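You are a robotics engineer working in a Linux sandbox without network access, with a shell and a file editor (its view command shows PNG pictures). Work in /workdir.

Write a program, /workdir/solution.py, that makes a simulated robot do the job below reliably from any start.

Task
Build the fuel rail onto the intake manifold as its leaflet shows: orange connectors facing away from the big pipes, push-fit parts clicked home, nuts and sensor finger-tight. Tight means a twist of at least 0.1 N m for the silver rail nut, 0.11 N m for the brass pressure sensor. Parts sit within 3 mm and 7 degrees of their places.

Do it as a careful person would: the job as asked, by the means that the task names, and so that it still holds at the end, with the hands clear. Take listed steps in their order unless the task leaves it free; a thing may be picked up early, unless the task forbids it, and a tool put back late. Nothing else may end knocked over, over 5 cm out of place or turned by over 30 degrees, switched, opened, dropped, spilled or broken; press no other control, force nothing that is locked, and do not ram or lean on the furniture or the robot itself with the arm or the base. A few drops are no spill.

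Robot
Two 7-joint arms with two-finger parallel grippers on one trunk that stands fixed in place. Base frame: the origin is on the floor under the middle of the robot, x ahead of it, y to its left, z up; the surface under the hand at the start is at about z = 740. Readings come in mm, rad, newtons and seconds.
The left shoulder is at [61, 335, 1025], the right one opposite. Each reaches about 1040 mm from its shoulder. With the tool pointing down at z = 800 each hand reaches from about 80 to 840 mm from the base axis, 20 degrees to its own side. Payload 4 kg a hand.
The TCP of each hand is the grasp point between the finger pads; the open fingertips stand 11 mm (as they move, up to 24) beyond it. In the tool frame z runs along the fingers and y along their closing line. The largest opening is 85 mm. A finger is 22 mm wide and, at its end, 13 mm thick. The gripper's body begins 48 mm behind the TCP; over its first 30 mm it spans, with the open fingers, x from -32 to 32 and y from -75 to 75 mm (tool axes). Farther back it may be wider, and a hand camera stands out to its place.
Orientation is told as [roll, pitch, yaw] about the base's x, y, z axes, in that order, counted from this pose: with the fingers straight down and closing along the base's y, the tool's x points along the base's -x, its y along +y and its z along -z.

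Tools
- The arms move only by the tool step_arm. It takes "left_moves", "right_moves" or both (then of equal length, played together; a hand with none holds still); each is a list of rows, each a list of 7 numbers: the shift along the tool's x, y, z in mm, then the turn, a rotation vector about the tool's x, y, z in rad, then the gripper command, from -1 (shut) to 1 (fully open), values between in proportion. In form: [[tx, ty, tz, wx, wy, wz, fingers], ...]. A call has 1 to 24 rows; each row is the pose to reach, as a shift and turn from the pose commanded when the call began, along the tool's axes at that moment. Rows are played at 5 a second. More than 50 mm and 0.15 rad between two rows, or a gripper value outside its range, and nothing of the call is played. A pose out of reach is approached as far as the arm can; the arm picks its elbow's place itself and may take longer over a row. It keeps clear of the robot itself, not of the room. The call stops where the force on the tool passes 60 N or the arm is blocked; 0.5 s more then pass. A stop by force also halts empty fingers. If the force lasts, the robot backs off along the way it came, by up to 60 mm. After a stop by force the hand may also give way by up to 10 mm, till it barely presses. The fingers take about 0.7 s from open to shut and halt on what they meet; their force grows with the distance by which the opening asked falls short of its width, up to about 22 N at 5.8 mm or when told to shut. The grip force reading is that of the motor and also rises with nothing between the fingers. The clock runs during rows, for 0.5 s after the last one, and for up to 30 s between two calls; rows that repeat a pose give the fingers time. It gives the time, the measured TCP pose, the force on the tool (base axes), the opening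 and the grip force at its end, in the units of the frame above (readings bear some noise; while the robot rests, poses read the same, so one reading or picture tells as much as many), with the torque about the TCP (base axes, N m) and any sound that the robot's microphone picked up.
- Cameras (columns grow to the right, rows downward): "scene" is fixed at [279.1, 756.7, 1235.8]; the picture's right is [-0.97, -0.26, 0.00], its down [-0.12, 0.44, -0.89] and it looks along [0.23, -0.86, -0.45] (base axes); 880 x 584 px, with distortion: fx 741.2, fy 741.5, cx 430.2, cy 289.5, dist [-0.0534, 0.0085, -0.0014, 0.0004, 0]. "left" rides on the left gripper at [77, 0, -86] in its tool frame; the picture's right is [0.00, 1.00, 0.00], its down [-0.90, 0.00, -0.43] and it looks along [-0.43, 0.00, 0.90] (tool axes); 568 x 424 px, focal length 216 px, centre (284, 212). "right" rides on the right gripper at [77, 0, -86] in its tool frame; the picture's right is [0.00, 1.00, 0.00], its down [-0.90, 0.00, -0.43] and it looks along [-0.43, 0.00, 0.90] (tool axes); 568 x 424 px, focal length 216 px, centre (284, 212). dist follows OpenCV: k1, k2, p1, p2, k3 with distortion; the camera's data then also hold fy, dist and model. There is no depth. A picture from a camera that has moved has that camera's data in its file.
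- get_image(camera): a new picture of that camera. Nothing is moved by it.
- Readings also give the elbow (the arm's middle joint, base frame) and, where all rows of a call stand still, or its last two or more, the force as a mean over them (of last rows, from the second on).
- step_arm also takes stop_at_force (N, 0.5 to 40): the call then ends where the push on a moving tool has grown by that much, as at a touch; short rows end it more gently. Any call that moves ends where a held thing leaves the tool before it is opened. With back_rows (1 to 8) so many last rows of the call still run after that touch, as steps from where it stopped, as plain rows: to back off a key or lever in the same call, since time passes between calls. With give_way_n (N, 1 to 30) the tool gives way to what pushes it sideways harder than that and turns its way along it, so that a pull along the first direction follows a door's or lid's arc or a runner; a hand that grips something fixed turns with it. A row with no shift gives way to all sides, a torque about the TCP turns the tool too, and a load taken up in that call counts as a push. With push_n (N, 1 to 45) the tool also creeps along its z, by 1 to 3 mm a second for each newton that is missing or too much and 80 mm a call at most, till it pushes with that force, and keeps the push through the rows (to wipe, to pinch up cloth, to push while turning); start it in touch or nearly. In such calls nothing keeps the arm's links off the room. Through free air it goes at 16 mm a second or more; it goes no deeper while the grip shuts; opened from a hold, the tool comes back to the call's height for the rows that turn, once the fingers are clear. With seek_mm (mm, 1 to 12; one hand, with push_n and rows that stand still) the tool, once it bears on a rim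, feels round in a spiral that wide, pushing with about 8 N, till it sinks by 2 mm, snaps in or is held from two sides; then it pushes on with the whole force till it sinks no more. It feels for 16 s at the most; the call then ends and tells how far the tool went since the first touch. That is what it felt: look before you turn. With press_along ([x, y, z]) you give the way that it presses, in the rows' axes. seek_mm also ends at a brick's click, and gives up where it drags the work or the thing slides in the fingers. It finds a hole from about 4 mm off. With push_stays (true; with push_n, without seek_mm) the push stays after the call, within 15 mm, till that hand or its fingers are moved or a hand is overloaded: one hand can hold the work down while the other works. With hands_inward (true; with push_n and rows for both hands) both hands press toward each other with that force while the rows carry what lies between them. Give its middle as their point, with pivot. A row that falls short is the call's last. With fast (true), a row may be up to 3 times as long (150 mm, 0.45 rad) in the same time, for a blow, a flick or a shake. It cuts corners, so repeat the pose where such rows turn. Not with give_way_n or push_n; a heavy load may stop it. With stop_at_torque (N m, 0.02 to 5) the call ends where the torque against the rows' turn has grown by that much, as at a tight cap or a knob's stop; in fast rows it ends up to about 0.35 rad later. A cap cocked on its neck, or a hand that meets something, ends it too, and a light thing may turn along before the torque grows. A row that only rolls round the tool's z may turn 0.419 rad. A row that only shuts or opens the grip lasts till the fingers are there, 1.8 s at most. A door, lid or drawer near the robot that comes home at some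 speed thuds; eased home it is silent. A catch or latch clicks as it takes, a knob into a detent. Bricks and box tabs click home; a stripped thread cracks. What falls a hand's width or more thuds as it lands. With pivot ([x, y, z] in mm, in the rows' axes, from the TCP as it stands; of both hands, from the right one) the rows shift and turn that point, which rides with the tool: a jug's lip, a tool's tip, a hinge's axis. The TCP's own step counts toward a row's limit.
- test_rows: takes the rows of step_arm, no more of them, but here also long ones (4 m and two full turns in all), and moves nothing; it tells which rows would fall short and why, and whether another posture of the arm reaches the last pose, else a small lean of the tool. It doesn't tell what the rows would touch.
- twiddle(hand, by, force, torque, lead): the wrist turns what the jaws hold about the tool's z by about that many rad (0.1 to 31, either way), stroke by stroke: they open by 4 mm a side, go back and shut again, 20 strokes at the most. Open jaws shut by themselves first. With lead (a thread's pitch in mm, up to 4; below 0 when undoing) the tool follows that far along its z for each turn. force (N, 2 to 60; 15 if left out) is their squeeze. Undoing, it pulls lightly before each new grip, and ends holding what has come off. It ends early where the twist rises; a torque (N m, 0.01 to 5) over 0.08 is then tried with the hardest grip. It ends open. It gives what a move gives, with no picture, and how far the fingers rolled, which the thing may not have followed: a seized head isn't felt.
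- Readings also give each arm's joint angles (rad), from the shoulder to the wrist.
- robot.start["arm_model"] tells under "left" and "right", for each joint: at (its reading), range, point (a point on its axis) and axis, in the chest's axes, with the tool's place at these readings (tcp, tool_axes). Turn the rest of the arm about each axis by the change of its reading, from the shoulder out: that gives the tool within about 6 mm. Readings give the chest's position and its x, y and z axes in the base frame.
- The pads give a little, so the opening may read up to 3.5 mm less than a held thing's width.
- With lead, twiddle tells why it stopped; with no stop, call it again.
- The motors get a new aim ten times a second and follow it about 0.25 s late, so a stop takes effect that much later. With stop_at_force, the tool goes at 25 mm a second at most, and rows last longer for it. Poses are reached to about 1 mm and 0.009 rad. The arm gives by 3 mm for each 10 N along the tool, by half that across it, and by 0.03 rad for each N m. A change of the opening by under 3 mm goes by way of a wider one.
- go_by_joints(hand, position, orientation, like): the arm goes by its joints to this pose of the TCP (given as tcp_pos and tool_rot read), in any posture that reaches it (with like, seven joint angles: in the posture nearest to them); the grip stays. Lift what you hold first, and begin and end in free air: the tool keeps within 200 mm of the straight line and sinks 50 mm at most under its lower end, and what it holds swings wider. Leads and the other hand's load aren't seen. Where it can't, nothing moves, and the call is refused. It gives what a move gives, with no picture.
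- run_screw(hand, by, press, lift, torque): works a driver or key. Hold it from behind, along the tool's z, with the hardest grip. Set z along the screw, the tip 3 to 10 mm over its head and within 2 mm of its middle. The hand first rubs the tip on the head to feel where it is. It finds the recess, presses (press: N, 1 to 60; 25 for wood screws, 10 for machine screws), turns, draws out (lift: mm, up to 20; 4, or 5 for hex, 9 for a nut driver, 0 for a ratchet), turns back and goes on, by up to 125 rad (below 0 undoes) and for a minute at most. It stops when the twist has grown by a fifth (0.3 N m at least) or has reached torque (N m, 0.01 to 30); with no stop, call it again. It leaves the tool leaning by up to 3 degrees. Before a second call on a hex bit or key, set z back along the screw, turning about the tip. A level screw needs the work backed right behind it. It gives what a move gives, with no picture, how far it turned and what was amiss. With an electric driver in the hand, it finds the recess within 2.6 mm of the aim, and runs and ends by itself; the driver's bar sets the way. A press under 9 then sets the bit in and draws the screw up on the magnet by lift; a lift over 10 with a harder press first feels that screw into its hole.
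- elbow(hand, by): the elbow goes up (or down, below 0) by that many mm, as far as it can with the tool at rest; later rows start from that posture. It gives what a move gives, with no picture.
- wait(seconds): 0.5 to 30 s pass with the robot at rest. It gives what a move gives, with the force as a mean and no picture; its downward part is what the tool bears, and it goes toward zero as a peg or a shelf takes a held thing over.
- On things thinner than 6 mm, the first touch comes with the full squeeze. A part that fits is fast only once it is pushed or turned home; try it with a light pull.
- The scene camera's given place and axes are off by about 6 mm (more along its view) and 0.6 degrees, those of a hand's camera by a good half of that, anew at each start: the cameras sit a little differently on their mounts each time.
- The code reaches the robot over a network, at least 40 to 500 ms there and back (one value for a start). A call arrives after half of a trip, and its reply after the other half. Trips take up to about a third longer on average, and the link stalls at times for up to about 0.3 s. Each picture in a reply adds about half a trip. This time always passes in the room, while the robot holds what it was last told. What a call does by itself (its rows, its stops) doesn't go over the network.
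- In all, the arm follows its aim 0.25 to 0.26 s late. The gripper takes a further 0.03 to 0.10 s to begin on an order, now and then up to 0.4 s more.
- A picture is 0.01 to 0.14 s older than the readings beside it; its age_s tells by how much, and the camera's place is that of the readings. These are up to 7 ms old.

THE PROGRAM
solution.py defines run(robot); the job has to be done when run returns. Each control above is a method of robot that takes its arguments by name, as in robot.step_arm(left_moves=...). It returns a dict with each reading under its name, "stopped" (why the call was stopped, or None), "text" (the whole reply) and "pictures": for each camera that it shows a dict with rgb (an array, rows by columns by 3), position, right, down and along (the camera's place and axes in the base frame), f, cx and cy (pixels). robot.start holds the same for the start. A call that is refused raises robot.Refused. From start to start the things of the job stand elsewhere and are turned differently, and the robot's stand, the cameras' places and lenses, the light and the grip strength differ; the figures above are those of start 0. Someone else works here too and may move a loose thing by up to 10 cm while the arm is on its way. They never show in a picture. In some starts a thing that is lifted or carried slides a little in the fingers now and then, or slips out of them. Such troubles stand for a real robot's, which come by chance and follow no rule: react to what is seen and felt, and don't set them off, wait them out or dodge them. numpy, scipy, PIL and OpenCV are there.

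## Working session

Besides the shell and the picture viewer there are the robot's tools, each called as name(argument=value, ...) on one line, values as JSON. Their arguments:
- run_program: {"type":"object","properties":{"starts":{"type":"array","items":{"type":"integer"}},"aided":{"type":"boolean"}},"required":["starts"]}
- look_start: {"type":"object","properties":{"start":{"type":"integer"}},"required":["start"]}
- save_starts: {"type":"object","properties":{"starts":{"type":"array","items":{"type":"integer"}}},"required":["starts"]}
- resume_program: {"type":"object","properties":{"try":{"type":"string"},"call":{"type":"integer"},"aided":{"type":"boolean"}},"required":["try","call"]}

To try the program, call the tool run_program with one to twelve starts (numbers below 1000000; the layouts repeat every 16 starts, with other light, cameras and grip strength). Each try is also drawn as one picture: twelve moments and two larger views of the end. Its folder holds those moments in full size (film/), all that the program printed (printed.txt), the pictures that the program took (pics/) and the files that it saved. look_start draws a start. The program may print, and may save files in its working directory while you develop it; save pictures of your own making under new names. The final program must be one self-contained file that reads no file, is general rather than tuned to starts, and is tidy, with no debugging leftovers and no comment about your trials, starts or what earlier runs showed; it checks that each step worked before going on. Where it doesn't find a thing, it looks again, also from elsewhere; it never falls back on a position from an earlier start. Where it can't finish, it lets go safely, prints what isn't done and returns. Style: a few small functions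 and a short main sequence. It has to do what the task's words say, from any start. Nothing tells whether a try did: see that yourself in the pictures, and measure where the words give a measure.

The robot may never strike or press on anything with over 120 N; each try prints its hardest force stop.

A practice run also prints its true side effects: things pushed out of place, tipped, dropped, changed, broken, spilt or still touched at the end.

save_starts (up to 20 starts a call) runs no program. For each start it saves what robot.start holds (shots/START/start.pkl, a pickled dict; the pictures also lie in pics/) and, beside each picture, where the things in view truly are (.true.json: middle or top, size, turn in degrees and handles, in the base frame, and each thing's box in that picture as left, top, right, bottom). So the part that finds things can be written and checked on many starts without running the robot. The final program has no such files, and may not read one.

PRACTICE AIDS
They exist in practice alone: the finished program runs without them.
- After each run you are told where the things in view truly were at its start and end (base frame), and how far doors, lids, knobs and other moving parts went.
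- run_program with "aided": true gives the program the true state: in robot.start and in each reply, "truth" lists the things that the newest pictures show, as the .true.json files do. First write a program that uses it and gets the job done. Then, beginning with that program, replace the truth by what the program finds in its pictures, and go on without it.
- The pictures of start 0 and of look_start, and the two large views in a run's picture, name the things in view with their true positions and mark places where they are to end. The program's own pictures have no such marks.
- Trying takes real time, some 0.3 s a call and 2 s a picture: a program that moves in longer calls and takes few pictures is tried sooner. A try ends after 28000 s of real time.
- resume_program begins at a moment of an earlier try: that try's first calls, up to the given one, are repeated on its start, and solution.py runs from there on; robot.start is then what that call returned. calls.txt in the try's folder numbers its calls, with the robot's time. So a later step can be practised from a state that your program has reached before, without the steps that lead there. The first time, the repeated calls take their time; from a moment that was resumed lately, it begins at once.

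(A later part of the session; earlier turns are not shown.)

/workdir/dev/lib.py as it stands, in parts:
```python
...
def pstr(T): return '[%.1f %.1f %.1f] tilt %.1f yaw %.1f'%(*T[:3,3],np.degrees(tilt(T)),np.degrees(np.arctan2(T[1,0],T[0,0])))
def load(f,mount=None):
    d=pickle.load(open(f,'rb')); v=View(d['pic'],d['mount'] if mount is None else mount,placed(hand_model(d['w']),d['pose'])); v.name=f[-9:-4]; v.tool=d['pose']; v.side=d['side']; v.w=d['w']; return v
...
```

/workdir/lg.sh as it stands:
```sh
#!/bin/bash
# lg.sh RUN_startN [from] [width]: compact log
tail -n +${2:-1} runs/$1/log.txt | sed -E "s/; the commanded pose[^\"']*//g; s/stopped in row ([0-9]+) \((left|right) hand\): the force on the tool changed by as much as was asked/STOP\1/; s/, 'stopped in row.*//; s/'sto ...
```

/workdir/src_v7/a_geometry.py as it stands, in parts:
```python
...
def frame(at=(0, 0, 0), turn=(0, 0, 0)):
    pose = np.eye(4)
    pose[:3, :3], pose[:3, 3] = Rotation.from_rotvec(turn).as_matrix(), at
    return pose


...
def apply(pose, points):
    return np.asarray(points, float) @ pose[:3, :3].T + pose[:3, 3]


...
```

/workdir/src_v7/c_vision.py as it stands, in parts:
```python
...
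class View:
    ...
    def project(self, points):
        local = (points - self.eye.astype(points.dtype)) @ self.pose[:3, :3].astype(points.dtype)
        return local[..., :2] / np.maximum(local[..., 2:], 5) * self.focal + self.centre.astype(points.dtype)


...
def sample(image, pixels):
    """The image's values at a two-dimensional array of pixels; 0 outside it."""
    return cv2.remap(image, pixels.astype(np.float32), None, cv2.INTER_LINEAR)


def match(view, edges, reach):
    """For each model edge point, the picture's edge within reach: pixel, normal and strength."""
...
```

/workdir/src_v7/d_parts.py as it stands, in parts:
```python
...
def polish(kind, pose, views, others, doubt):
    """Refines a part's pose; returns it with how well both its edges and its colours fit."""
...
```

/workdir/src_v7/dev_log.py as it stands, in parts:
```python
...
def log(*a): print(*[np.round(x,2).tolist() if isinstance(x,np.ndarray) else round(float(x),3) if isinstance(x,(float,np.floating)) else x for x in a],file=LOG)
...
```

```bash
cd /workdir && for r in runs/02[67]_start*; do b=$(basename $r); n=$(grep -n "^CHECK rail" $r/log.txt | head -1 | cut -d: -f1); [ -z "$n" ] && continue; echo "== $b"; ./lg.sh $b $((n-12)) 170 | head -13 | grep -v -E "look" | cut -c1-150; done
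```

```text
== 026_start48
 #391 r 874.1 [525.2 2.9 884.1] h1.58 w 19.2 F [0.8,0.3,-4.2] 
 inhand [0.01,0.06,-0.05] [0.21,0.1,-0.05] 0.546
 manifold [0.26,0.02,0.04] 0.403 0.73
 #393 r 875.8 [524.9 2.3 877.2] h1.58 w 19.2 F [0.1,0.5,-4.8] Mz 0.03 
 #394 r 881.2 [524.2 2.4 858.9] h1.58 w 19.2 F [-0.2,-0.3,-3.8] 
 #395 r 883.1 [524.3 2.2 854.7] h1.58 w 19.2 
 peck [0,0] 0.113 [0.14,-0.21]
 #396 r 884.6 [524.5 2.3 853.9] h1.58 w 28.2 
 #397 r 886.9 [524.2 1.6 889.3] h1.58 w 28.2 Mz 0.03 
 manifold [-0.11,0.34,0.11] 1.889 0.708
CHECK rail 1 [0.2 0.0 0.6] tilt 0.4 yaw -0.1 0.623 0
== 026_start49
 #449 l 1031.4 [453.7 153.4 883.0] h-1.57 w 19.1 F [-0.3,-0.9,-3.2] Mz 0.03 
 inhand [0.01,-0.1,-0.6] [0.48,-0.43,-0.37] 0.529
 manifold [0.05,0.17,0.15] 4.344 0.68
 #451 l 1032.8 [455.3 153.3 876.9] h-1.57 w 19.1 F [0.0,-0.5,-3.2] 
 #452 l 1038.3 [455.9 153.5 858.7] h-1.57 w 19.1 F [0.1,-0.1,-2.6] Mz 0.03 
 #453 l 1040.6 [456.2 153.3 854.0] h-1.57 w 19.1 F [0.4,-0.2,-3.0] Mz -0.03 {"STOP7's line,as far along as the tool got"}
 peck [0,0] 0.322 [0.63,-0.24]
 #454 l 1041.6 [456.3 153.3 854.1] h-1.57 w 28.5 
 #455 l 1043.6 [456.4 153.6 888.7] h-1.57 w 28.5 
 manifold [-0.23,-0.2,-0.02] -7.395 0.726
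CHECK rail 1 [0.3 0.0 -0.7] tilt 0.3 yaw 0.0 0.532 0
== 026_start50
 manifold [-0.06,-0.03,-0.03] 1.108 0.74
 #403 l 823.7 [464.7 1.1 876.0] h1.57 l0.26,-0.02 w 18.6 F [-0.7,1.0,-3.5] 
 #404 l 828.3 [465.1 0.3 862.5] h1.57 l0.26,-0.02 w 18.5 F [0.1,-0.1,-3.1] {"STOP20's line,as far along as the tool got"}
 peck [0,0] 8.857 [0.18,-0.05]
 #405 l 829.1 [465.0 -0.0 866.1] h1.57 l0.26,-0.02 w 18.5 F [-2.5,0.8,-3.7] Mz -0.17 
 #406 l 829.9 [464.6 0.9 865.6] h1.57 l0.27,-0.02 w 18.5 F [-0.3,-0.3,-3.7] Mz -0.12 
 #407 l 833.0 [465.3 0.6 855.8] h1.57 l0.27,-0.02 w 18.5 F [-1.4,0.0,-2.7] Mz -0.1 {"STOP13's line,as far along as the tool got",'heard': 'pop,pop'}
 peck [0,0] 2.157 [0.36,0.27]
 #408 l 834.0 [465.4 0.6 856.1] h1.58 l0.27,-0.02 w 28.4 
 #409 l 836.2 [474.6 -0.3 890.9] h1.58 l0.27,-0.02 w 28.4 
 manifold [0.29,-0.08,-0.04] -0.885 0.789
CHECK rail 1 [-0.0 0.3 -1.0] tilt 0.2 yaw 0.1 0.544 2
== 026_start54
 #421 l 1017.5 [555.5 52.0 883.0] h1.45 w 19.1 F [0.2,-0.8,-3.0] Mz -0.03 
 inhand [0.62,-0.11,-0.04] [-0.21,-0.47,0.02] 0.579
 manifold [0.15,0.01,-0.02] 1.751 0.714
 #423 l 1018.9 [554.8 51.0 876.3] h1.45 w 19.1 F [-0.3,-0.3,-4.4] 
 #424 l 1024.3 [554.3 51.5 856.9] h1.45 w 19.1 F [0.3,0.1,-3.8] Mz 0.04 
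 #425 l 1026.5 [554.7 51.1 853.7] h1.45 w 19.1 F [-0.7,0.4,-2.9] {"STOP6's line,as far along as the tool got"}
 peck [0,0] 0.009 [0.01,-0.26]
 #426 l 1027.5 [554.8 51.0 853.9] h1.45 l0.01,-0.01 w 27.4 
 #427 l 1029.5 [554.4 51.2 888.8] h1.45 l0.01,-0.01 w 27.4 
 manifold [-0.18,0.1,-0.01] -1.472 0.706
CHECK rail 1 [-0.1 -0.5 -0.0] tilt 1.5 yaw 0.1 0.589 0
== 026_start55
 manifold [0.14,0.64,-0.01] -0.015 0.719
 #396 r 864.4 [568.5 -33.0 876.7] h1.53 l0.01,-0.01 w 19.4 F [-0.4,0.4,-3.8] Mz -0.05 
 #397 r 868.0 [570.2 -30.3 866.5] h1.54 l0.01,-0.01 w 19.4 F [-0.7,0.3,-3.9] Mz 0.04 {"STOP14's line,as far along as the tool got"}
 peck [0,0] 12.486 [0.65,1.1]
 #398 r 869.0 [570.5 -30.5 869.6] h1.54 l0.01,-0.01 w 19.4 F [-2.7,0.1,-5.1] Mz 0.16 
 #399 r 870.1 [570.5 -30.5 869.4] h1.54 l0.01,-0.01 w 19.4 F [-1.2,0.0,-3.2] Mz 0.11 
 #400 r 874.9 [570.1 -32.3 853.9] h1.54 l0.02,-0.01 w 19.4 Mz -0.06 
 peck [0,0] -0.114 [0.5,-0.94]
 #401 r 876.1 [570.1 -32.3 852.7] h1.54 l0.01,-0.02 w 28.3 
 #402 r 878.6 [569.9 -32.5 889.6] h1.54 l0.01,-0.02 w 28.3 
 manifold [0.18,-0.01,-0.09] 0.626 0.728
CHECK rail 1 [0.4 0.2 -0.7] tilt 0.6 yaw -0.0 0.569 0
== 026_start57
 #467 l 1052.8 [520.1 46.2 883.4] h-1.55 w 19.2 F [-0.1,-0.1,-3.9] 
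 inhand [0.45,-0.04,0.1] [0.48,-0.57,0.13] 0.605
 manifold [0.81,-0.21,-0.03] 0.361 0.667
 #469 l 1054.3 [520.1 44.6 877.9] h-1.54 w 19.2 F [0.6,-0.2,-3.0] 
 #470 l 1059.9 [520.2 44.6 858.8] h-1.54 w 19.2 F [0.1,0.6,-3.5] 
 #471 l 1061.7 [520.4 45.3 855.0] h-1.55 w 19.2 
 peck [0,0] 0.008 [0.31,0.84]
 #472 l 1062.8 [520.5 45.3 854.0] h-1.55 w 28.3 
 #473 l 1064.9 [519.5 44.3 889.9] h-1.55 w 28.3 
 manifold [-0.22,0.44,-0.17] -1.04 0.717
CHECK rail 1 [-0.6 0.1 -0.9] tilt 0.1 yaw 0.1 0.589 0
== 026_start58
 #440 r 882.2 [564.4 -4.5 881.2] h1.61 l0.02,-0.26 w 19.3 F [0.3,-0.4,-4.5] Mz -0.03 
 inhand [-0.31,0.01,1.02] [2.54,-0.46,0.48] 0.648
 manifold [-0.7,-0.46,-0.1] 0.231 0.665
 #442 r 883.6 [563.6 -4.8 876.3] h1.61 l-0.03,-0.28 w 19.3 F [0.2,-0.6,-3.6] Mz -0.03 
 #443 r 889.0 [563.6 -4.2 856.8] h1.61 l-0.03,-0.28 w 19.3 F [0.3,-0.1,-4.1] 
 #444 r 891.3 [562.9 -4.1 853.8] h1.61 l-0.04,-0.27 w 19.3 F [0.2,-0.3,-2.3] Mz 0.03 {"STOP6's line,as far along as the tool got"}
 peck [0,0] 0.202 [-0.36,-0.18]
 #445 r 892.3 [563.0 -4.0 854.1] h1.61 l-0.04,-0.27 w 27.6 
 #446 r 894.3 [562.4 -12.9 887.5] h1.61 l-0.04,-0.27 w 27.6 Mz 0.04 
 manifold [0.12,0.32,-0.02] 1.641 0.684
CHECK rail 1 [0.1 -0.9 -0.7] tilt 0.4 yaw -0.2 0.662 0
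== 026_start59
 #408 l 916.5 [502.7 105.5 882.1] h-1.58 l-0.26,-0.00 w 18.9 F [0.7,-0.7,-4.4] 
 inhand [0.36,-0.5,-0.58] [-1.05,-0.26,0.27] 0.604
 manifold [0.26,-0.22,0.07] 1.466 0.772
 #410 l 918.7 [501.2 105.4 875.8] h-1.57 l-0.28,0.00 w 18.9 F [0.5,0.1,-3.3] Mz -0.04 
 #411 l 924.4 [502.1 105.0 857.5] h-1.57 l-0.28,0.00 w 18.9 F [0.3,0.1,-4.2] 
 #412 l 927.0 [503.0 105.2 853.0] h-1.57 l-0.28,0.00 w 18.9 F [-0.3,-0.2,-3.2] {"STOP7's line,as far along as the tool got"}
 peck [0,0] 0.584 [0.8,0.2]
 #413 l 928.3 [503.0 105.2 853.2] h-1.57 l-0.28,0.01 w 28.2 
 #414 l 930.5 [492.8 104.7 886.4] h-1.57 l-0.28,0.01 w 28.2 
 manifold [-0.18,0.28,0.25] -2.274 0.75
CHECK rail 1 [0.0 0.4 -0.3] tilt 0.4 yaw 0.2 0.662 0
== 026_start60
 #618 l 1383.5 [408.0 87.9 881.1] h-1.57 w 19.2 F [0.5,0.8,-4.1] 
 inhand [0.1,0.2,-0.21] [-0.48,0.16,0.06] 0.513
 manifold [0.37,-0.29,0.03] 0.744 0.718
 #620 l 1385.3 [406.3 88.5 875.0] h-1.57 w 19.2 F [-0.9,1.1,-4.8] 
 #621 l 1390.9 [407.5 87.3 856.0] h-1.58 w 19.2 F [0.3,-0.1,-4.1] Mz 0.04 
 #622 l 1393.0 [407.2 86.6 852.7] h-1.58 w 19.2 F [-0.7,1.0,-3.8] 
 peck [0,0] 0.15 [0.17,-0.58]
 #623 l 1394.2 [407.3 86.5 852.9] h-1.58 w 28.5 
 #624 l 1396.4 [406.7 86.4 887.8] h-1.58 w 28.5 
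 manifold [-0.09,0.2,-0.07] -0.657 0.707
CHECK rail 1 [0.2 -0.5 -1.0] tilt 0.6 yaw -0.1 0.571 0
== 027_start51
 #486 l 1128.2 [560.4 103.2 884.1] h1.55 l0.30,-0.09 w 19.0 F [-0.1,0.1,-3.9] 
 inhand [0.06,-0.28,0.29] [-1.2,-0.68,0.47] 0.615
 manifold [0.12,0.16,0.1] 0.333 0.665
 #488 l 1130.6 [561.3 103.6 877.9] h1.57 l0.32,-0.10 w 19.0 F [0.3,0.1,-4.0] 
 #489 l 1136.3 [560.4 103.3 857.4] h1.56 l0.32,-0.10 w 19.0 F [-0.7,-1.1,-4.4] Mz -0.07 
 #490 l 1138.8 [560.9 102.9 854.6] h1.56 l0.32,-0.10 w 19.0 F [-1.9,-0.5,-3.5] Mz -0.15 {"STOP7's line,as far along as the tool got",'heard': 'pop'}
 peck [0,0] 0.706 [-0.1,-0.16]
 #491 l 1140.1 [561.5 103.8 854.9] h1.56 l0.33,-0.10 w 27.9 
 #492 l 1142.5 [572.8 98.4 887.8] h1.56 l0.33,-0.10 w 27.9 
 manifold [0.14,-0.3,0.1] -1.207 0.774
CHECK rail 1 [0.1 0.4 -1.0] tilt 0.4 yaw 0.2 0.657 1
== 027_start52
 #461 l 1000.8 [572.6 88.5 886.8] h1.54 l0.20,-0.02 w 18.9 F [0.4,-0.4,-3.4] 
 inhand [0.34,-0.43,0.19] [-0.32,-0.46,0.4] 0.56
 manifold [-0.55,-0.91,0.08] -0.184 0.735
 #463 l 1002.1 [571.3 88.3 880.6] h1.55 l0.21,-0.02 w 18.9 F [0.4,0.2,-3.5] 
 #464 l 1007.5 [571.4 88.8 861.6] h1.55 l0.21,-0.03 w 18.9 F [-0.2,0.8,-3.0] Mz -0.08 
 #465 l 1009.4 [572.0 87.7 857.3] h1.55 l0.21,-0.02 w 18.9 F [-0.1,-0.3,-2.4] Mz -0.07 {'heard': 'pop'}
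 peck [0,0] -0.197 [-0.02,-0.72]
 #466 l 1010.4 [572.0 87.8 856.3] h1.55 l0.21,-0.03 w 27.9 
 #467 l 1012.3 [578.9 88.6 891.0] h1.55 l0.21,-0.03 w 27.9 
 manifold [-0.02,-0.01,0.04] -1.631 0.766
CHECK rail 1 [0.3 0.2 -1.0] tilt 0.4 yaw 0.4 0.608 1
== 027_start53
 #457 l 955.7 [506.4 55.3 883.6] h-1.57 w 19.0 F [0.6,0.5,-3.7] 
 inhand [0.01,0.09,0.84] [-4.22,-0.88,0.14] 0.574
 manifold [0.43,-0.1,-0.01] 2.715 0.679
 #459 l 957.1 [505.3 54.9 878.0] h-1.57 l-0.07,0.01 w 19.0 F [0.5,0.4,-3.1] 
 #460 l 962.5 [504.2 53.7 859.1] h-1.57 l-0.07,0.02 w 19.0 F [0.2,0.6,-3.8] Mz 0.05 {'heard': 'pop,pop,pop'}
 #461 l 964.6 [504.6 54.2 855.6] h-1.57 l-0.07,0.01 w 19.0 F [0.9,0.0,-2.9] {"STOP6's line,as far along as the tool got"}
 peck [0,0] 0.494 [-0.16,0.1]
 #462 l 965.6 [504.7 54.2 855.8] h-1.57 l-0.07,0.01 w 28.4 
 #463 l 967.6 [502.9 55.3 890.5] h-1.57 l-0.07,0.01 w 28.4 
 manifold [0.03,0.36,-0.16] -1.838 0.702
CHECK rail 1 [0.0 -0.2 -1.4] tilt 0.8 yaw 0.0 0.534 3
== 027_start62
 #496 r 1248.3 [449.4 -37.4 883.6] h1.54 w 19.4 F [0.3,-0.8,-3.2] 
 inhand [0.08,0.0,-0.21] [-0.38,-0.75,0.14] 0.589
 manifold [-0.22,0.17,0.02] 0.694 0.714
 #498 r 1250.3 [451.7 -37.0 876.9] h1.54 w 19.4 F [0.2,0.1,-4.1] Mz -0.03 
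 #499 r 1255.9 [451.2 -37.3 859.2] h1.54 w 19.4 F [-0.8,0.3,-3.3] 
 #500 r 1257.9 [451.5 -37.3 855.7] h1.54 w 19.4 F [0.3,0.6,-2.3] 
 peck [0,0] 1.095 [0.58,-0.15]
 #501 r 1259.1 [451.5 -37.4 854.8] h1.54 l-0.01,-0.02 w 28.5 
 #502 r 1261.3 [450.6 -38.5 888.8] h1.54 l-0.01,-0.02 w 28.5 Mz 0.03 
 manifold [-0.17,0.06,0.19] 1.041 0.688
CHECK rail 1 [0.1 0.3 -0.2] tilt 0.6 yaw -0.0 0.529 0
== 027_start65
 #462 l 1000.3 [454.9 155.3 884.5] h-1.57 w 19.4 F [-0.4,0.4,-3.9] Mz -0.03 
 inhand [0.38,-0.34,0.19] [0.32,0.07,0.07] 0.523
 manifold [-0.15,0.06,0.05] -1.393 0.709
 #464 l 1001.9 [455.3 155.3 877.6] h-1.57 w 19.4 F [0.3,0.1,-4.2] 
 #465 l 1007.3 [456.3 154.2 858.3] h-1.57 w 19.4 F [1.1,-0.8,-2.4] 
 #466 l 1009.7 [455.4 154.8 854.3] h-1.57 w 19.4 {"STOP6's line,as far along as the tool got"}
 peck [0,0] -0.463 [-0.1,0.03]
 #467 l 1010.7 [455.5 154.9 854.3] h-1.57 w 28.6 
 #468 l 1012.8 [456.1 154.5 890.3] h-1.57 w 28.6 Mz 0.03 
 manifold [-0.35,0.02,0.06] -1.189 0.709
CHECK rail 1 [-0.3 -0.6 -0.8] tilt 0.3 yaw 0.1 0.658 0
== 027_start66
 #547 l 1245.7 [464.4 -0.8 863.9] h1.57 l0.27,-0.00 w 18.0 F [-1.6,0.0,-4.1] 
 #548 l 1246.8 [463.6 -0.8 863.8] h1.58 l0.26,0.01 w 18.0 F [-1.7,0.5,-3.0] Mz -0.18 
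 #549 l 1248.9 [464.2 -0.6 861.0] h1.57 l0.26,0.01 w 18.0 F [-0.1,-0.7,-4.1] Mz -0.05 {"STOP6's line,as far along as the tool got"}
 peck [0,0] 7.796 [0.36,-0.18]
 #550 l 1249.8 [464.1 -0.4 863.2] h1.57 l0.26,0.00 w 18.0 F [-3.1,-0.3,-4.5] Mz -0.26 
 #551 l 1250.7 [464.2 0.5 862.9] h1.57 l0.27,0.00 w 18.8 F [-2.2,0.0,-3.9] Mz -0.23 
 #552 l 1254.3 [464.4 -0.1 853.6] h1.57 l0.27,0.00 w 18.8 F [-0.5,0.4,-3.8] Mz -0.07 {"STOP14's line,as far along as the tool got"}
 peck [0.56,0.7] 0.396 [0.38,0.36]
 #553 l 1255.3 [464.4 -0.2 853.8] h1.58 l0.27,0.01 w 28.1 
 #554 l 1257.5 [473.7 -0.3 887.5] h1.58 l0.27,0.01 w 28.1 Mz 0.03 
 manifold [0.09,0.19,0.13] -1.38 0.717
CHECK rail 1 [-0.3 0.3 -0.4] tilt 0.6 yaw 0.2 0.562 0
== 027_start70
 #404 l 862.2 [554.8 51.2 883.5] h1.45 w 19.4 F [0.1,0.8,-4.0] 
 inhand [0.03,-0.37,-0.31] [0.03,-0.31,0.16] 0.585
 manifold [-0.01,0.38,-0.01] 0.105 0.813
 #406 l 864.3 [554.3 51.2 875.6] h1.46 w 19.4 F [0.3,-1.3,-3.4] 
 #407 l 870.0 [553.9 51.2 857.1] h1.46 w 19.4 F [-0.2,-0.2,-3.0] Mz -0.04 
 #408 l 872.1 [554.6 51.3 853.3] h1.45 w 19.4 F [0.2,0.7,-2.9] Mz -0.04 
 peck [0,0] -0.026 [0.43,-0.21]
 #409 l 873.3 [554.9 51.1 852.9] h1.46 w 28.0 
 #410 l 875.9 [555.5 50.0 887.8] h1.46 w 28.0 
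 manifold [-0.29,0.03,-0.04] -0.278 0.731
CHECK rail 1 [-0.3 -0.6 -0.8] tilt 0.5 yaw 0.1 0.615 0
== 027_start71
 manifold [0.33,0.97,0.04] 1.261 0.695
 #498 r 887.8 [568.4 -31.3 875.7] h1.55 w 19.1 F [-0.9,0.9,-2.7] 
 #499 r 891.8 [570.0 -30.4 861.0] h1.54 w 19.1 F [-0.6,-0.3,-3.0] Mz -0.06 {"STOP17's line,as far along as the tool got"}
 peck [0,0] 9.434 [0.72,0.73]
 #500 r 892.6 [569.2 -30.4 865.5] h1.54 w 19.1 F [0.5,-1.6,-3.6] 
 #501 r 893.4 [568.9 -30.5 863.3] h1.54 w 19.1 F [0.8,-0.9,-3.9] Mz -0.03 
 #502 r 897.1 [569.2 -32.1 851.7] h1.54 w 19.1 F [0.6,-1.0,-4.1] {'heard': 'pop'}
 peck [0,0] 0.134 [-0.08,-0.99]
 #503 r 898.1 [568.5 -31.9 850.7] h1.54 w 28.5 
 #504 r 900.1 [569.2 -30.6 885.0] h1.54 w 28.5 
 manifold [0.4,-0.23,0.02] 1.093 0.744
CHECK rail 1 [0.4 -0.4 -0.1] tilt 0.7 yaw 0.1 0.561 1
== 027_start72
 #402 l 797.7 [512.2 44.3 879.5] h-1.47 l-0.22,-0.54 w 18.7 F [-0.2,0.0,-3.9] 
 inhand [-0.36,0.13,0.11] [-0.08,-0.4,0.15] 0.512
 manifold [0.11,-0.11,0.01] -1.173 0.806
 #404 l 799.2 [513.6 44.5 874.6] h-1.47 l-0.22,-0.54 w 18.7 F [-0.4,0.2,-2.3] 
 #405 l 804.6 [514.7 44.4 856.1] h-1.47 l-0.22,-0.53 w 18.7 F [0.2,-0.1,-4.6] 
 #406 l 806.6 [513.9 45.0 850.5] h-1.47 l-0.22,-0.54 w 18.7 F [1.0,0.2,-3.8] 
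 peck [0,0] -0.227 [-0.0,0.03]
 #407 l 807.7 [513.9 45.0 851.6] h-1.47 l-0.22,-0.54 w 28.6 
 #408 l 809.7 [506.6 27.8 880.2] h-1.47 l-0.22,-0.53 w 28.6 
 manifold [-0.11,0.06,-0.03] 0.186 0.77
CHECK rail 1 [-0.1 0.5 -0.4] tilt 1.0 yaw 0.0 0.635 0
== 027_start76
 #441 l 1141.8 [408.7 87.7 884.3] h-1.57 w 19.0 F [-0.4,-1.2,-4.1] 
 inhand [0.08,-0.43,0.27] [0.39,-0.17,0.05] 0.594
 manifold [-0.15,-0.21,0.04] -2.904 0.792
 #443 l 1143.6 [409.3 87.6 878.6] h-1.57 w 19.0 F [-0.1,0.7,-3.0] 
 #444 l 1149.3 [408.3 87.8 860.8] h-1.57 w 19.0 F [-0.3,0.3,-4.1] 
 #445 l 1151.5 [407.6 87.2 855.2] h-1.57 w 19.0 
 peck [0,0] -0.222 [-0.47,-0.37]
 #446 l 1152.7 [408.2 87.7 854.5] h-1.57 w 28.3 
 #447 l 1155.1 [407.8 87.6 889.7] h-1.57 w 28.3 
 manifold [-0.2,0.01,0.06] -0.035 0.78
CHECK rail 1 [0.0 -0.4 -0.7] tilt 0.4 yaw 0.0 0.665 0
```

```bash
cd /workdir && for r in runs/02[0-7]_start*; do b=$(basename $r); grep -n -E "held thing left the tool'|held thing left the tool;.*'stopped in|slipped out" $r/log.txt | grep -v "^[0-9]*:TROUBLE the .* hand did not" | cut -d: -f1 | while read n; do echo "== $b line $n"; t=$(head -$n $r/log.txt | grep -n "^TAKE" | tail -1 | cut -d: -f1); head -$n $r/log.txt | grep -E "^(EXAMINE|TAKE)" | tail -2 | cut -c1-140; ./lg.sh $b $((n-3)) 140 | head -4; k=$(sed -n ${t}p $r/log.txt | cut -d' ' -f2); tail -n +$n $r/log.txt | awk '/^SURVEY/{c++} c==1 && /^   /{print} c==1 && /^(EXAMINE|TROUBLE)/{exit}' | grep -E "^   $k"; done; done
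```

```text
(no output)
```

```bash
cd /workdir && for r in runs/02[0-7]_start*; do b=$(basename $r); [ -f $r/log.txt ] || continue; grep -n -E "^  #.*held thing left the tool|TROUBLE.*slipped out" $r/log.txt | cut -d: -f1 | while read n; do echo "== $b line $n"; t=$(head -$n $r/log.txt | grep -n "^TAKE" | tail -1 | cut -d: -f1); head -$n $r/log.txt | grep -E "^(EXAMINE|TAKE)" | tail -2 | cut -c1-140; ./lg.sh $b $((n-3)) 160 | head -4; k=$(sed -n ${t}p $r/log.txt | cut -d' ' -f2); tail -n +$n $r/log.txt | awk '/^SURVEY/{c++} c==1 && /^   /{print} c==1 && /^(EXAMINE|TROUBLE)/{exit}' | grep -E "^   $k"; done; done
```

```text
== 020_start0 line 173
EXAMINE rail [624.7 2.9 773.3] tilt 0.3 yaw -89.9 -> [624.9 3.0 773.0] tilt 0.1 yaw -89.9 0.72
TAKE rail right 20 lean 0.009 0.053 T 0 [524.1 0.5 838.2] tilt 0.1 yaw -89.4
 #111 r 258.3 [624.8 4.4 786.8] h1.58 w 27.7 
 #112 r 259.5 [624.9 4.5 786.9] h1.58 w 18.9 
 #113 r 261.6 [625.4 4.6 816.6] h1.58 w 18.9 F [-0.1,-0.5,-4.5] Mz -0.03 
 #114 r 264.1 [613.2 4.5 899.4] h1.58 w 0.1 M [-0.08,-0.05,-0.04] {'stopped in row 7 (right hand): the held thing left the tool'}
   rail [624.1 3.0 773.2] tilt 0.7 yaw -89.9 
== 020_start2 line 311
EXAMINE rail [636.3 33.2 760.8] tilt 0.1 yaw 98.9 -> [636.4 33.3 761.3] tilt 0.3 yaw 98.7 0.642
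TAKE rail left 20 lean 30.0 29.76 T 0 [460.8 -1.2 838.4] tilt 0.1 yaw -90.4
 #181 l 419.3 [629.7 29.4 773.5] h-1.42 l-0.52,-0.08 w 28.0 Mz -0.03 
 #182 l 420.6 [629.7 29.7 773.5] h-1.42 l-0.52,-0.08 w 18.9 Mz -0.05 
 #183 l 422.7 [630.0 30.3 803.2] h-1.42 l-0.52,-0.08 w 18.9 F [0.1,0.3,-4.0] Mz 0.03 
 #184 l 426.3 [628.9 28.9 975.0] h-1.43 l-0.19,-0.02 w 0.0 M [0.03,0.01,0.0] {'stopped in row 13 (left hand): the held thing left the tool','heard': 'thud'}
== 021_start16 line 505
EXAMINE injector [351.2 54.5 747.3] tilt 89.4 yaw 164.4 -> [351.5 54.4 747.8] tilt 89.3 yaw 141.8 0.654
TAKE injector right 17 lean 29.281 60.0 T 0 [435.1 177.6 756.8] tilt 0.0 yaw 90.1
 #353 r 676.9 [352.6 88.8 767.7] h1.54 l0.02,0.51 w 25.7 
 #354 r 677.9 [352.5 88.9 767.8] h1.54 l0.02,0.51 w 17.0 
 #355 r 679.8 [352.0 88.2 797.1] h1.54 l0.02,0.51 w 17.0 Mz -0.03 
 #356 r 684.2 [436.7 157.0 823.0] h1.55 l-0.01,-0.11 w 0.0 {'stopped in row 17 (right hand): the held thing left the tool'}
   injector [395.7 119.2 747.9] tilt 89.9 yaw -156.2 
   injector [496.6 201.2 747.7] tilt 89.4 yaw 176.3 
== 021_start18 line 424
EXAMINE injector [329.5 274.0 747.3] tilt 88.9 yaw 13.5 -> [329.9 273.8 747.3] tilt 89.1 yaw 12.9 0.608
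TAKE injector left 17 lean 29.094 60.0 T 0 [384.9 177.6 756.9] tilt 0.0 yaw 60.0
 #300 l 671.4 [349.7 246.1 767.9] h-0.93 l0.30,-0.40 w 24.8 
 #301 l 672.9 [349.7 246.2 768.2] h-0.94 l0.30,-0.41 w 16.9 F [-1.2,-0.1,3.0] 
 #302 l 675.2 [350.3 245.9 796.6] h-0.94 l0.30,-0.41 w 0.0 
 #303 l 676.9 [350.3 245.9 796.8] h-0.94 l0.30,-0.41 w 0.0 Mz 0.03 {'stopped in row 1 (left hand): the held thing left the tool'}
   injector [333.2 283.2 747.5] tilt 89.3 yaw 8.0 
   injector [308.1 1.6 746.8] tilt 88.6 yaw -20.7 
== 025_start35 line 138
EXAMINE spacer [532.5 -143.6 740.1] tilt 0.1 yaw -101.7 -> [533.1 -143.8 739.9] tilt 0.1 yaw -102.1 0.861
TAKE spacer left 18 lean 14.904 14.993 T 0.0 [590.5 198.5 804.7] tilt 0.0 yaw -90.1
 #86 l 183.7 [529.2 -141.8 786.6] h-0.37 l-0.24,0.10 w 17.9 
 #87 l 185.8 [529.2 -142.4 816.4] h-0.37 l-0.24,0.10 w 17.9 
 #88 l 191.4 [585.3 198.7 926.3] h-0.15 w 0.0 
 #89 l 192.2 [585.5 198.9 926.3] h-0.15 w 0.0 {'stopped in row 1 (left hand): the held thing left the tool'}
   spacer [464.8 253.4 748.5] tilt 90.0 yaw -134.5 
== 025_start37 line 287
EXAMINE injector [634.1 272.8 748.4] tilt 90.2 yaw -116.8 -> [634.5 272.6 748.5] tilt 89.9 yaw -126.7 0.709
TAKE injector left 17 lean 44.883 45.0 T 0.0 [434.8 227.6 756.9] tilt 0.0 yaw 90.1
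 #194 l 328.5 [601.0 293.2 766.2] h-0.58 l-0.65,0.43 w 25.1 
 #195 l 329.4 [601.3 293.4 766.7] h-0.58 l-0.65,0.43 w 16.5 Mz -0.04 
 #196 l 331.4 [600.7 292.9 796.4] h-0.58 l-0.65,0.43 w 0.0 
 #197 l 332.6 [600.9 292.8 796.3] h-0.58 l-0.65,0.43 w 0.0 {'stopped in row 1 (left hand): the held thing left the tool'}
   injector [333.6 329.5 747.3] tilt 88.7 yaw 28.4 
   injector [637.7 266.7 747.8] tilt 89.7 yaw -131.6 
   injector [360.2 252.0 748.0] tilt 89.7 yaw -151.7 
   injector [405.4 -19.5 748.4] tilt 90.1 yaw -76.9 
== 026_start55 line 607
EXAMINE nut [479.6 -259.3 740.1] tilt 0.0 yaw -53.5 -> [479.8 -259.4 740.1] tilt 0.0 yaw -53.5 0.539
TAKE nut right 15 lean 0.007 0.283 T 0.0 [606.5 61.2 849.3] tilt 0.3 yaw 28.2
 #440 r 1107.4 [478.9 -259.4 767.2] h-0.80 w 23.3 
 #441 r 1108.6 [478.9 -259.4 767.5] h-0.80 w 13.4 
 #442 r 1110.8 [480.0 -259.1 797.8] h-0.80 w 13.4 
 #443 r 1115.1 [559.6 -57.8 902.9] h0.10 w 0.1 Mz 0.03 {'stopped in row 17 (right hand): the held thing left the tool','heard': 'thud'}
   nut [522.7 -149.5 739.9] tilt 0.0 yaw -92.3
== 026_start56 line 866
EXAMINE injector [360.0 366.4 747.1] tilt 88.9 yaw 19.2 -> [360.4 366.7 747.3] tilt 88.8 yaw 17.4 0.633
TAKE injector left 17 lean 28.818 60.0 T 0.2 [384.7 177.1 756.5] tilt 0.0 yaw 60.0
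 #598 l 1191.8 [381.6 339.7 767.2] h-0.90 l0.32,-0.40 w 25.5 
 #599 l 1192.8 [381.7 339.9 767.4] h-0.90 l0.32,-0.40 w 16.9 
 #600 l 1194.8 [381.5 341.0 798.0] h-0.90 l0.32,-0.40 w 16.9 
 #601 l 1200.1 [374.4 179.1 822.0] h0.81 w 0.0 {'stopped in row 22 (left hand): the held thing left the tool'}
   injector [512.3 196.3 753.9] tilt 0.6 yaw 90.8 
== 026_start58 line 294
EXAMINE injector [386.8 120.2 747.7] tilt 90.0 yaw 90.0 -> [387.6 120.1 747.6] tilt 89.5 yaw 168.5 0.744
TAKE injector left 17 lean 44.467 45.0 T 0.0 [484.9 127.9 756.2] tilt 0.0 yaw 60.0
 #201 l 378.4 [387.5 158.9 766.2] h-1.56 l-0.01,0.78 w 26.1 
 #202 l 379.4 [387.8 158.9 766.5] h-1.56 l-0.01,0.78 w 17.2 F [0.3,-0.3,3.1] 
 #203 l 381.4 [387.6 159.4 795.2] h-1.56 l-0.01,0.78 w 0.2 
 #204 l 382.8 [387.6 159.1 795.0] h-1.56 l-0.01,0.78 w 0.2 {'stopped in row 1 (left hand): the held thing left the tool'}
   injector [393.5 114.9 747.7] tilt 89.3 yaw 161.6 
   injector [354.1 64.5 747.8] tilt 89.3 yaw 108.7 
   injector [363.4 -18.5 748.3] tilt 89.6 yaw 79.8 
   injector [449.7 287.9 748.0] tilt 89.7 yaw 128.3 
== 027_start51 line 373
EXAMINE injector [387.3 220.4 748.6] tilt 90.0 yaw 90.0 -> [388.6 221.4 748.9] tilt 89.7 yaw 173.6 0.719
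TAKE injector left 17 lean 44.713 45.0 T 0.0 [485.4 278.0 757.1] tilt 0.0 yaw 89.9
 #264 l 617.4 [388.6 260.2 766.9] h-1.58 l0.01,0.78 w 25.5 
 #265 l 618.7 [388.8 260.2 767.3] h-1.58 l0.01,0.78 w 17.1 
 #266 l 621.0 [389.7 260.9 797.2] h-1.58 l0.01,0.78 w 17.1 
 #267 l 625.9 [484.7 260.5 825.6] h-1.62 l-0.00,-0.03 w 0.0 {'stopped in row 18 (left hand): the held thing left the tool'}
   injector [400.1 196.1 749.0] tilt 89.9 yaw -90.8 
   injector [391.6 12.1 747.6] tilt 88.7 yaw 124.8 
   injector [374.5 260.1 748.5] tilt 89.5 yaw -176.1 
== 027_start51 line 538
EXAMINE injector [400.1 196.1 749.0] tilt 89.9 yaw -90.8 -> [399.9 195.8 748.7] tilt 89.7 yaw -96.4 0.704
TAKE injector left 17 lean 0.307 2.565 T 0.0 [387.0 0.4 748.6] tilt 90.0 yaw 90.0
 #381 l 882.2 [370.2 195.2 767.2] h0.01 w 25.7 
 #382 l 883.6 [370.3 195.2 767.5] h0.01 w 16.8 
 #383 l 885.9 [370.2 194.6 797.7] h0.01 w 16.8 Mz 0.04 
 #384 l 887.4 [370.2 194.6 797.4] h0.01 w 0.2 {'stopped in row 1 (left hand): the held thing left the tool'}
   injector [403.5 159.7 748.5] tilt 89.8 yaw -85.4 
== 027_start53 line 142
EXAMINE spacer [380.7 131.1 739.4] tilt 0.0 yaw 0.0 -> [381.0 130.9 739.0] tilt 0.0 yaw -120.3 0.387
TAKE spacer right 18 lean 0.04 0.08 T 0.0 [540.2 -43.3 804.3] tilt 0.1 yaw -149.9
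 #90 r 193.2 [381.5 130.8 785.7] h0.95 w 25.4 
 #91 r 194.2 [380.9 130.8 785.6] h0.95 w 16.8 
 #92 r 196.1 [380.8 131.5 816.2] h0.95 w 16.8 
 #93 r 199.1 [430.3 75.1 923.9] h0.79 w 0.2 F [1.4,-2.3,-0.5] {'stopped in row 11 (right hand): the held thing left the tool','heard': 'thud'}
   spacer [335.9 90.7 747.9] tilt 90.0 yaw 62.5 
== 027_start61 line 229
EXAMINE grommet [393.2 296.0 739.7] tilt 0.0 yaw 0.0 -> [393.3 296.1 739.3] tilt 0.0 yaw 0.1 0.724
TAKE grommet left 18 lean 0.037 0.218 T 0.0 [503.1 63.5 759.8] tilt 0.2 yaw -15.5
 #151 l 275.6 [393.0 296.5 771.3] h-0.13 w 26.0 
 #152 l 276.7 [392.7 296.6 771.2] h-0.13 w 17.2 Mz -0.04 
 #153 l 278.7 [393.8 296.4 801.8] h-0.13 w 17.2 Mz 0.03 
 #154 l 283.1 [503.2 64.7 820.2] h-0.39 w 0.0 {'stopped in row 18 (left hand): the held thing left the tool'}
   grommet [402.7 -70.9 740.2] tilt 0.0 yaw -134.7 
   grommet [339.1 -118.1 740.0] tilt 0.0 yaw -84.7 
   grommet [479.3 109.3 747.9] tilt 83.5 yaw -179.8 
== 027_start61 line 548
EXAMINE injector [267.2 138.8 747.5] tilt 88.6 yaw 67.3 -> [266.7 140.4 747.4] tilt 89.8 yaw 89.9 0.474
TAKE injector right 17 lean 0.196 2.777 T 0.0 [337.2 -120.0 749.0] tilt 90.0 yaw 90.0
 #370 r 710.8 [296.2 142.5 766.0] h0.07 w 25.6 Mz 0.03 
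 #371 r 711.9 [296.2 142.6 766.0] h0.07 w 16.7 Mz -0.03 
 #372 r 713.9 [296.7 142.4 796.2] h0.07 w 16.7 Mz -0.04 
 #373 r 716.8 [317.5 29.2 807.6] h0.80 l-0.03,0.00 w 0.0 {'stopped in row 10 (right hand): the held thing left the tool','heard': 'thud'}
   injector [369.9 8.2 748.5] tilt 89.7 yaw -116.6 
   injector [361.0 111.7 748.0] tilt 89.4 yaw 128.9 
   injector [459.0 361.7 746.9] tilt 88.6 yaw 40.9 
== 027_start63 line 570
EXAMINE rail [706.5 -54.0 761.3] tilt 0.4 yaw 91.5 -> [706.7 -53.4 761.4] tilt 0.3 yaw 91.5 0.646
TAKE rail right 20 lean 20.904 20.904 T 0.0 [681.7 -53.4 761.4] tilt 0.3 yaw 91.5
 #417 r 1068.6 [695.5 -92.3 796.0] h0.01 l-0.37,-0.01 w 27.6 
 #418 r 1069.8 [696.9 -93.4 796.1] h0.01 l-0.37,-0.00 w 19.3 F [0.6,-2.2,0.1] Mz -0.05 
 #419 r 1071.8 [696.1 -92.4 825.9] h0.01 l-0.37,-0.00 w 19.3 F [0.2,0.6,-4.8] 
 #420 r 1074.9 [671.0 -93.4 827.4] h0.01 l-0.36,-0.00 w 0.0 F [0.1,-1.2,-3.0] Mz 0.03 {'stopped in row 11 (right hand): the held thing left the tool'}
   rail [688.5 -61.4 761.3] tilt 0.3 yaw 98.0 
```

```bash
cd /workdir && ls runs/027_start53 | grep -v "^v0"; ls runs/027_start53/film | head -20; ls runs/027_start53/pics | wc -l; tail -3 runs/027_start53/calls.txt | cut -c1-300; n=$(grep -n "TAKE injector left 17 lean 0.443" runs/027_start53/log.txt | cut -d: -f1); ./lg.sh 027_start53 $((n-8)) 170 | head -50
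```

```text
calls.txt
film
film.png
joints.txt
log.txt
pics
printed.txt
solution.py
00_0s.png
01_40s.png
02_78s.png
03_173s.png
04_276s.png
05_382s.png
06_527s.png
07_750s.png
08_975s.png
09_1293s.png
10_1569s.png
11_1788s.png
354
673 1781.8 s get_image
674 1787.3 s step_arm
675 1788.3 s step_arm
 #409 l 825.8 [425.7 127.5 840.5] h-0.54 w 25.5 
 #410 l 830.2 [450.2 120.1 843.9] h-2.88 w 25.5 Mz 0.05 
 #411 look l
 #412 l 832.6 [418.3 236.1 844.3] h-2.88 w 25.5 
 #413 look l
 #414 l 834.8 [407.1 171.1 852.8] h-2.88 w 25.5 
 #415 look l
EXAMINE injector [435.0 177.4 744.1] tilt 0.0 yaw 60.0 -> [435.1 177.7 744.9] tilt 0.4 yaw 65.5 0.55
TAKE injector left 17 lean 0.443 0.288 T 0.0 [505.7 -90.9 753.4] tilt 0.3 yaw -90.0
 #416 l 869.9 [434.2 176.9 858.4] h-0.43 w 25.5 Mz 0.03 
 #417 l 872.1 [434.1 176.6 822.8] h-0.43 w 25.5 
 #418 l 873.7 [435.2 176.1 813.7] h-0.43 w 25.5 
 #419 l 874.9 [435.1 176.2 813.8] h-0.43 w 16.5 
 #420 l 876.8 [435.4 177.8 844.7] h-0.43 w 16.5 
 #421 l 882.7 [502.4 -78.2 894.1] h-3.01 w 16.5 Mz 0.03 
 #422 l 884.2 [504.9 -91.0 852.6] h-3.14 w 16.5 
 #423 look l
 inhand [-0.16,-0.03,0.55] [-0.09,-0.33,-0.06] 0.514
 manifold [0.34,0.06,0.14] -0.671 0.666
 #424 l 885.7 [504.9 -91.5 846.6] h3.14 w 16.5 
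 #425 l 890.0 [505.1 -91.2 824.1] h3.14 w 16.5 Mz 0.03 {"STOP17's line,as far along as the tool got"}
 peck [0,0] 1.164 [-0.12,0.05]
 #426 l 891.7 [505.1 -91.3 822.7] h-3.14 w 16.5 {"STOP5's line,as far along as the tool got"}
 push -0.236
 #427 l 893.1 [504.7 -91.0 822.7] h3.14 w 16.5 F [-1.5,0.5,7.8] Mz -0.06 
 push -0.236
 #428 l 894.5 [504.7 -90.9 822.7] h3.14 w 24.5 
 #429 l 896.7 [506.0 -90.8 853.0] h3.14 w 24.5 Mz 0.04 
PRESS injector [505.7 -91.2 753.5] tilt 0.3 yaw -90.0 15 0.174
 #430 r 898.3 [380.0 -491.2 1060.5] h-0.00 w 0.0 Mz -0.03 
 #431 l 903.7 [394.4 421.1 1036.7] h-0.38 w 24.5 
 #432 l 905.0 [379.8 489.0 1059.3] h-0.00 w 24.5 Mz -0.03 
 #433 r 908.6 [506.2 -92.0 872.5] h-0.00 w 0.0 
 #434 r 910.0 [506.5 -92.2 857.3] h-0.00 w 0.0 
 #435 r 913.6 [505.7 -92.0 853.9] h-0.00 w 0.0 {"STOP15's line,as far along as the tool got",'heard': 'snap'}
 press 18 0.626 -1
 #436 r 914.4 [506.0 -91.0 873.1] h0.01 w 0.0 Mz -0.04 
 #437 look l
 manifold [-0.22,0.95,-0.02] 4.457 0.799
CHECK injector 1 [-0.0 -0.0 -0.0] tilt 0.0 yaw 0.0 0.0 -1
 #438 r 918.5 [381.4 -491.0 1062.4] h-0.00 w 0.0 
 #439 l 922.3 [505.1 -32.3 861.2] h0.00 w 24.5 
 #440 look l
 #441 l 924.7 [506.2 -151.4 850.0] h-0.00 w 24.5 
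 #442 look l
 #443 l 926.4 [535.5 -91.6 892.0] h-0.00 w 24.5 
 #444 look l
 manifold [0.01,-0.9,0.11] -5.083 0.733
CHECK injector 3 [-0.0 -0.1 0.5] tilt 0.2 yaw 3.0 0.548 -1
 #445 l 938.3 [685.0 53.5 885.8] h-1.57 w 24.5 
```

```bash
cd /workdir && cat > dev/truth27.py <<'E'
TRUTH={72:[(-91,92),(197,92),(101,90),(5,92)],65:[(201,-91),(105,-92),(9,-90),(297,-89)],52:[(134,-92),(230,-93),(38,-94),(-58,-92)],
61:[(64,-91),(160,-90),(-32,-90)],66:[(-146,-89),(-50,-90),(142,-88),(46,-93)],51:[(247,-91),(151,-91),(-41,-91),(54,-90)],
53:[(-92,-84),(4,-87),(101,-90),(197,-90)],76:[(38,-90),(230,-91),(133,-88),(-58,-92)],62:[(8,-93),(104,-92),(-184,-91),(-88,-91)],
63:[(114,-86),(-78,-87),(18,-86),(-174,-86)],70:[(5,83),(101,84),(-90,83),(196,81)],71:[(15,-91),(-177,-90),(-81,-91),(111,-92)]}
E
cat > dev/y1.py <<'E'
import re,numpy as np
exec(open('/workdir/dev/truth27.py').read())
rows=[]
for s,T in TRUTH.items():
    last={}
    for l in open(f'/workdir/runs/027_start{s}/log.txt'):
        m=re.match(r'TAKE injector (\w+).*\[(\S+) (\S+) (\S+)\] tilt \S+ yaw (\S+)',l)
        if m: goal=(float(m[3]),float(m[5]),m[1])
        m=re.match(r'CHECK injector (\d) .* yaw (\S+) (\S+)',l)
        if m: last[round(goal[0]/10)]=(goal,int(m[1]),float(m[2]),float(m[3]))
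    for goal,n,yaw,fit in last.values():
        t=min(T,key=lambda t:abs(t[0]-goal[0]))[1]
        rows.append((t-goal[1],yaw)); print(s,goal,n,'true %.1f seen %.1f fit %.2f'%(t-goal[1],yaw,fit))
r=np.array(rows); print(np.polyfit(r[:,0],r[:,1],1),r.std(0),(r[:,0]-r[:,1]).std())
E
python3 dev/y1.py
```

```text
72 (4.6, 91.8, 'left') 1 true 0.2 seen 0.7 fit 0.62
72 (101.2, 91.8, 'left') 1 true -1.8 seen -1.9 fit 0.38
72 (196.5, 91.8, 'left') 1 true 0.2 seen 0.4 fit 0.45
72 (-91.7, 91.8, 'left') 1 true 0.2 seen -0.2 fit 0.34
65 (8.7, -89.9, 'left') 1 true -0.1 seen 0.7 fit 0.51
65 (105.2, -89.9, 'left') 1 true -2.1 seen -2.2 fit 0.36
65 (201.0, -90.0, 'left') 1 true -1.0 seen -1.7 fit 0.56
65 (296.5, -89.9, 'left') 1 true 0.9 seen 0.1 fit 0.61
52 (-58.3, -91.5, 'right') 1 true -0.5 seen -0.0 fit 0.53
52 (37.3, -91.4, 'left') 1 true -2.6 seen -2.6 fit 0.35
52 (133.4, -91.4, 'right') 1 true -0.6 seen -0.2 fit 0.52
52 (229.1, -91.4, 'right') 1 true -1.6 seen -1.9 fit 0.44
61 (64.2, -90.7, 'left') 1 true -0.3 seen 0.5 fit 0.30
61 (-31.7, -90.8, 'right') 1 true 0.8 seen -0.4 fit 0.56
61 (160.2, -90.9, 'right') 1 true 0.9 seen 1.5 fit 0.60
66 (-50.6, -90.0, 'right') 1 true 0.0 seen 1.5 fit 0.29
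66 (142.3, -90.1, 'left') 1 true 2.1 seen 2.7 fit 0.52
66 (45.7, -90.0, 'left') 1 true -3.0 seen -1.9 fit 0.32
66 (-146.3, -90.2, 'right') 1 true 1.2 seen 1.4 fit 0.50
51 (55.1, -90.1, 'left') 1 true 0.1 seen 0.9 fit 0.40
51 (246.7, -90.0, 'left') 1 true -1.0 seen -1.6 fit 0.63
51 (150.3, -90.1, 'left') 1 true -0.9 seen 0.1 fit 0.60
51 (-41.1, -90.0, 'left') 1 true -1.0 seen 1.5 fit 0.58
53 (196.9, -89.9, 'left') 1 true -0.1 seen -0.7 fit 0.63
53 (100.4, -89.9, 'left') 1 true -0.1 seen 1.7 fit 0.59
53 (4.9, -89.9, 'left') 1 true 2.9 seen 3.5 fit 0.35
53 (-90.9, -90.0, 'left') 3 true 6.0 seen 3.0 fit 0.55
76 (-59.1, -89.9, 'right') 1 true -2.1 seen -1.1 fit 0.49
76 (133.5, -89.9, 'right') 1 true 1.9 seen 2.7 fit 0.53
76 (37.2, -89.9, 'right') 1 true -0.1 seen -0.9 fit 0.44
76 (229.2, -89.9, 'left') 1 true -1.1 seen -0.6 fit 0.57
62 (8.5, -92.0, 'right') 1 true -1.0 seen -1.3 fit 0.32
62 (-87.5, -92.0, 'right') 1 true 1.0 seen 1.2 fit 0.43
62 (-183.3, -92.0, 'right') 1 true 1.0 seen 0.1 fit 0.48
62 (104.6, -92.0, 'right') 1 true 0.0 seen -1.3 fit 0.50
63 (-173.1, -87.3, 'right') 1 true 1.3 seen 1.0 fit 0.45
63 (114.9, -87.4, 'left') 1 true 1.4 seen 0.2 fit 0.27
63 (-77.4, -87.4, 'right') 1 true 0.4 seen 0.5 fit 0.51
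63 (19.0, -87.3, 'left') 1 true 1.3 seen 1.1 fit 0.49
70 (196.9, 83.1, 'left') 1 true -2.1 seen -2.4 fit 0.40
70 (101.4, 83.2, 'left') 1 true 0.8 seen 1.0 fit 0.39
70 (5.9, 83.1, 'left') 1 true -0.1 seen 0.3 fit 0.35
70 (-88.9, 83.2, 'left') 1 true -0.2 seen 0.4 fit 0.40
71 (110.4, -91.6, 'left') 1 true -0.4 seen 0.2 fit 0.64
71 (14.4, -91.7, 'left') 1 true 0.7 seen 1.0 fit 0.31
71 (-81.1, -91.8, 'left') 1 true 0.8 seen 0.6 fit 0.36
71 (-176.8, -91.7, 'right') 1 true 1.7 seen 1.6 fit 0.65
[0.77118854 0.13011161] [1.52872896 1.43763361] 0.8940070071011966
```

```bash
cd /workdir && cat > dev/y2.py <<'E'
exec(open('/workdir/dev/lib.py').read())
# y2.py RUN x y yaw from : the injector's roll in every later view
d='/workdir/runs/'+sys.argv[1]; x,y,yaw=map(float,sys.argv[2:5]); first=int(sys.argv[5])
P=frame((x,y,754),(0,0,np.radians(yaw)))
for f in sorted(glob.glob(d+'/v*.pkl')):
    if int(f[-8:-4])<first: continue
    v=load(f); c=apply(P,(0,-15,52)); r=norm(v.eye-c)
    if r>260 or not sample(v.clear,v.project(c)[None,None])[0,0]: continue
    p,fit=polish('injector',P,[v],[],(0.4,0.4,2,0.03,0.03,0.2)); off=inv(P)@p
    print(v.name,v.side,'r %.0f'%r,np.round((v.eye-c)@P[:3,:3]),pstr(off),round(fit,2))
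E
python3 dev/y2.py 027_start53 505.8 -91.3 -90 436
```

```text
v0440 left r 186 [-63.  94. 148.] [0.3 -0.7 -0.3] tilt 0.9 yaw 7.2 0.58
v0442 left r 175 [ 56.  95. 136.] [-0.6 -0.7 0.1] tilt 1.0 yaw 3.1 0.61
v0444 left r 218 [ -4. 124. 179.] [-0.4 -0.6 0.4] tilt 0.6 yaw 3.1 0.56
v0479 left r 106 [ 19.   5. 104.] [-0.3 -0.0 -0.3] tilt 0.5 yaw 5.5 0.12
v0483 left r 135 [ 82.  23. 105.] [-0.2 0.8 1.0] tilt 0.7 yaw 4.5 0.28
v0534 right r 236 [-45. 129. 193.] [0.3 -1.6 1.2] tilt 2.3 yaw 22.4 0.19
v0559 right r 151 [-103.  -47.  100.] [-1.6 0.7 0.5] tilt 1.9 yaw -0.2 0.26
v0561 right r 103 [ -1.  18. 101.] [0.5 0.3 -0.2] tilt 1.0 yaw 7.0 0.1
v0563 right r 135 [-70.  12. 115.] [-0.5 -0.1 -2.5] tilt 0.7 yaw 15.1 0.08
v0569 right r 214 [ -35. -187.   99.] [-0.8 -0.1 1.0] tilt 0.8 yaw 1.0 0.27
v0589 right r 246 [-106.   95.  201.] [1.2 -0.4 1.3] tilt 1.6 yaw 53.4 0.17
v0595 right r 206 [169.  57. 103.] [-0.3 0.3 0.6] tilt 0.2 yaw 1.6 0.2
v0608 right r 188 [-24.  27. 184.] [-0.5 0.5 -0.6] tilt 1.0 yaw 4.7 0.09
v0610 right r 249 [-36. 167. 182.] [0.4 -1.2 2.2] tilt 1.7 yaw 13.1 0.19
v0612 right r 258 [126. 129. 185.] [-0.3 -0.5 1.4] tilt 0.8 yaw -47.5 0.18
v0614 right r 224 [127.  19. 184.] [0.7 -0.2 -0.2] tilt 1.2 yaw 8.7 0.19
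v0632 left r 104 [  7.   5. 104.] [0.4 0.9 0.5] tilt 1.3 yaw 6.2 0.17
v0634 left r 163 [125.   0. 105.] [0.4 0.3 0.7] tilt 0.8 yaw 6.5 0.37
v0636 left r 131 [ 69.  34. 106.] [0.1 0.9 0.6] tilt 1.0 yaw -72.8 0.19
v0667 left r 225 [ 15.  35. 222.] [0.6 -0.7 -0.4] tilt 1.1 yaw -81.6 0.14
v0673 left r 231 [  6.  22. 229.] [0.0 0.5 0.7] tilt 0.2 yaw 5.0 0.12
```

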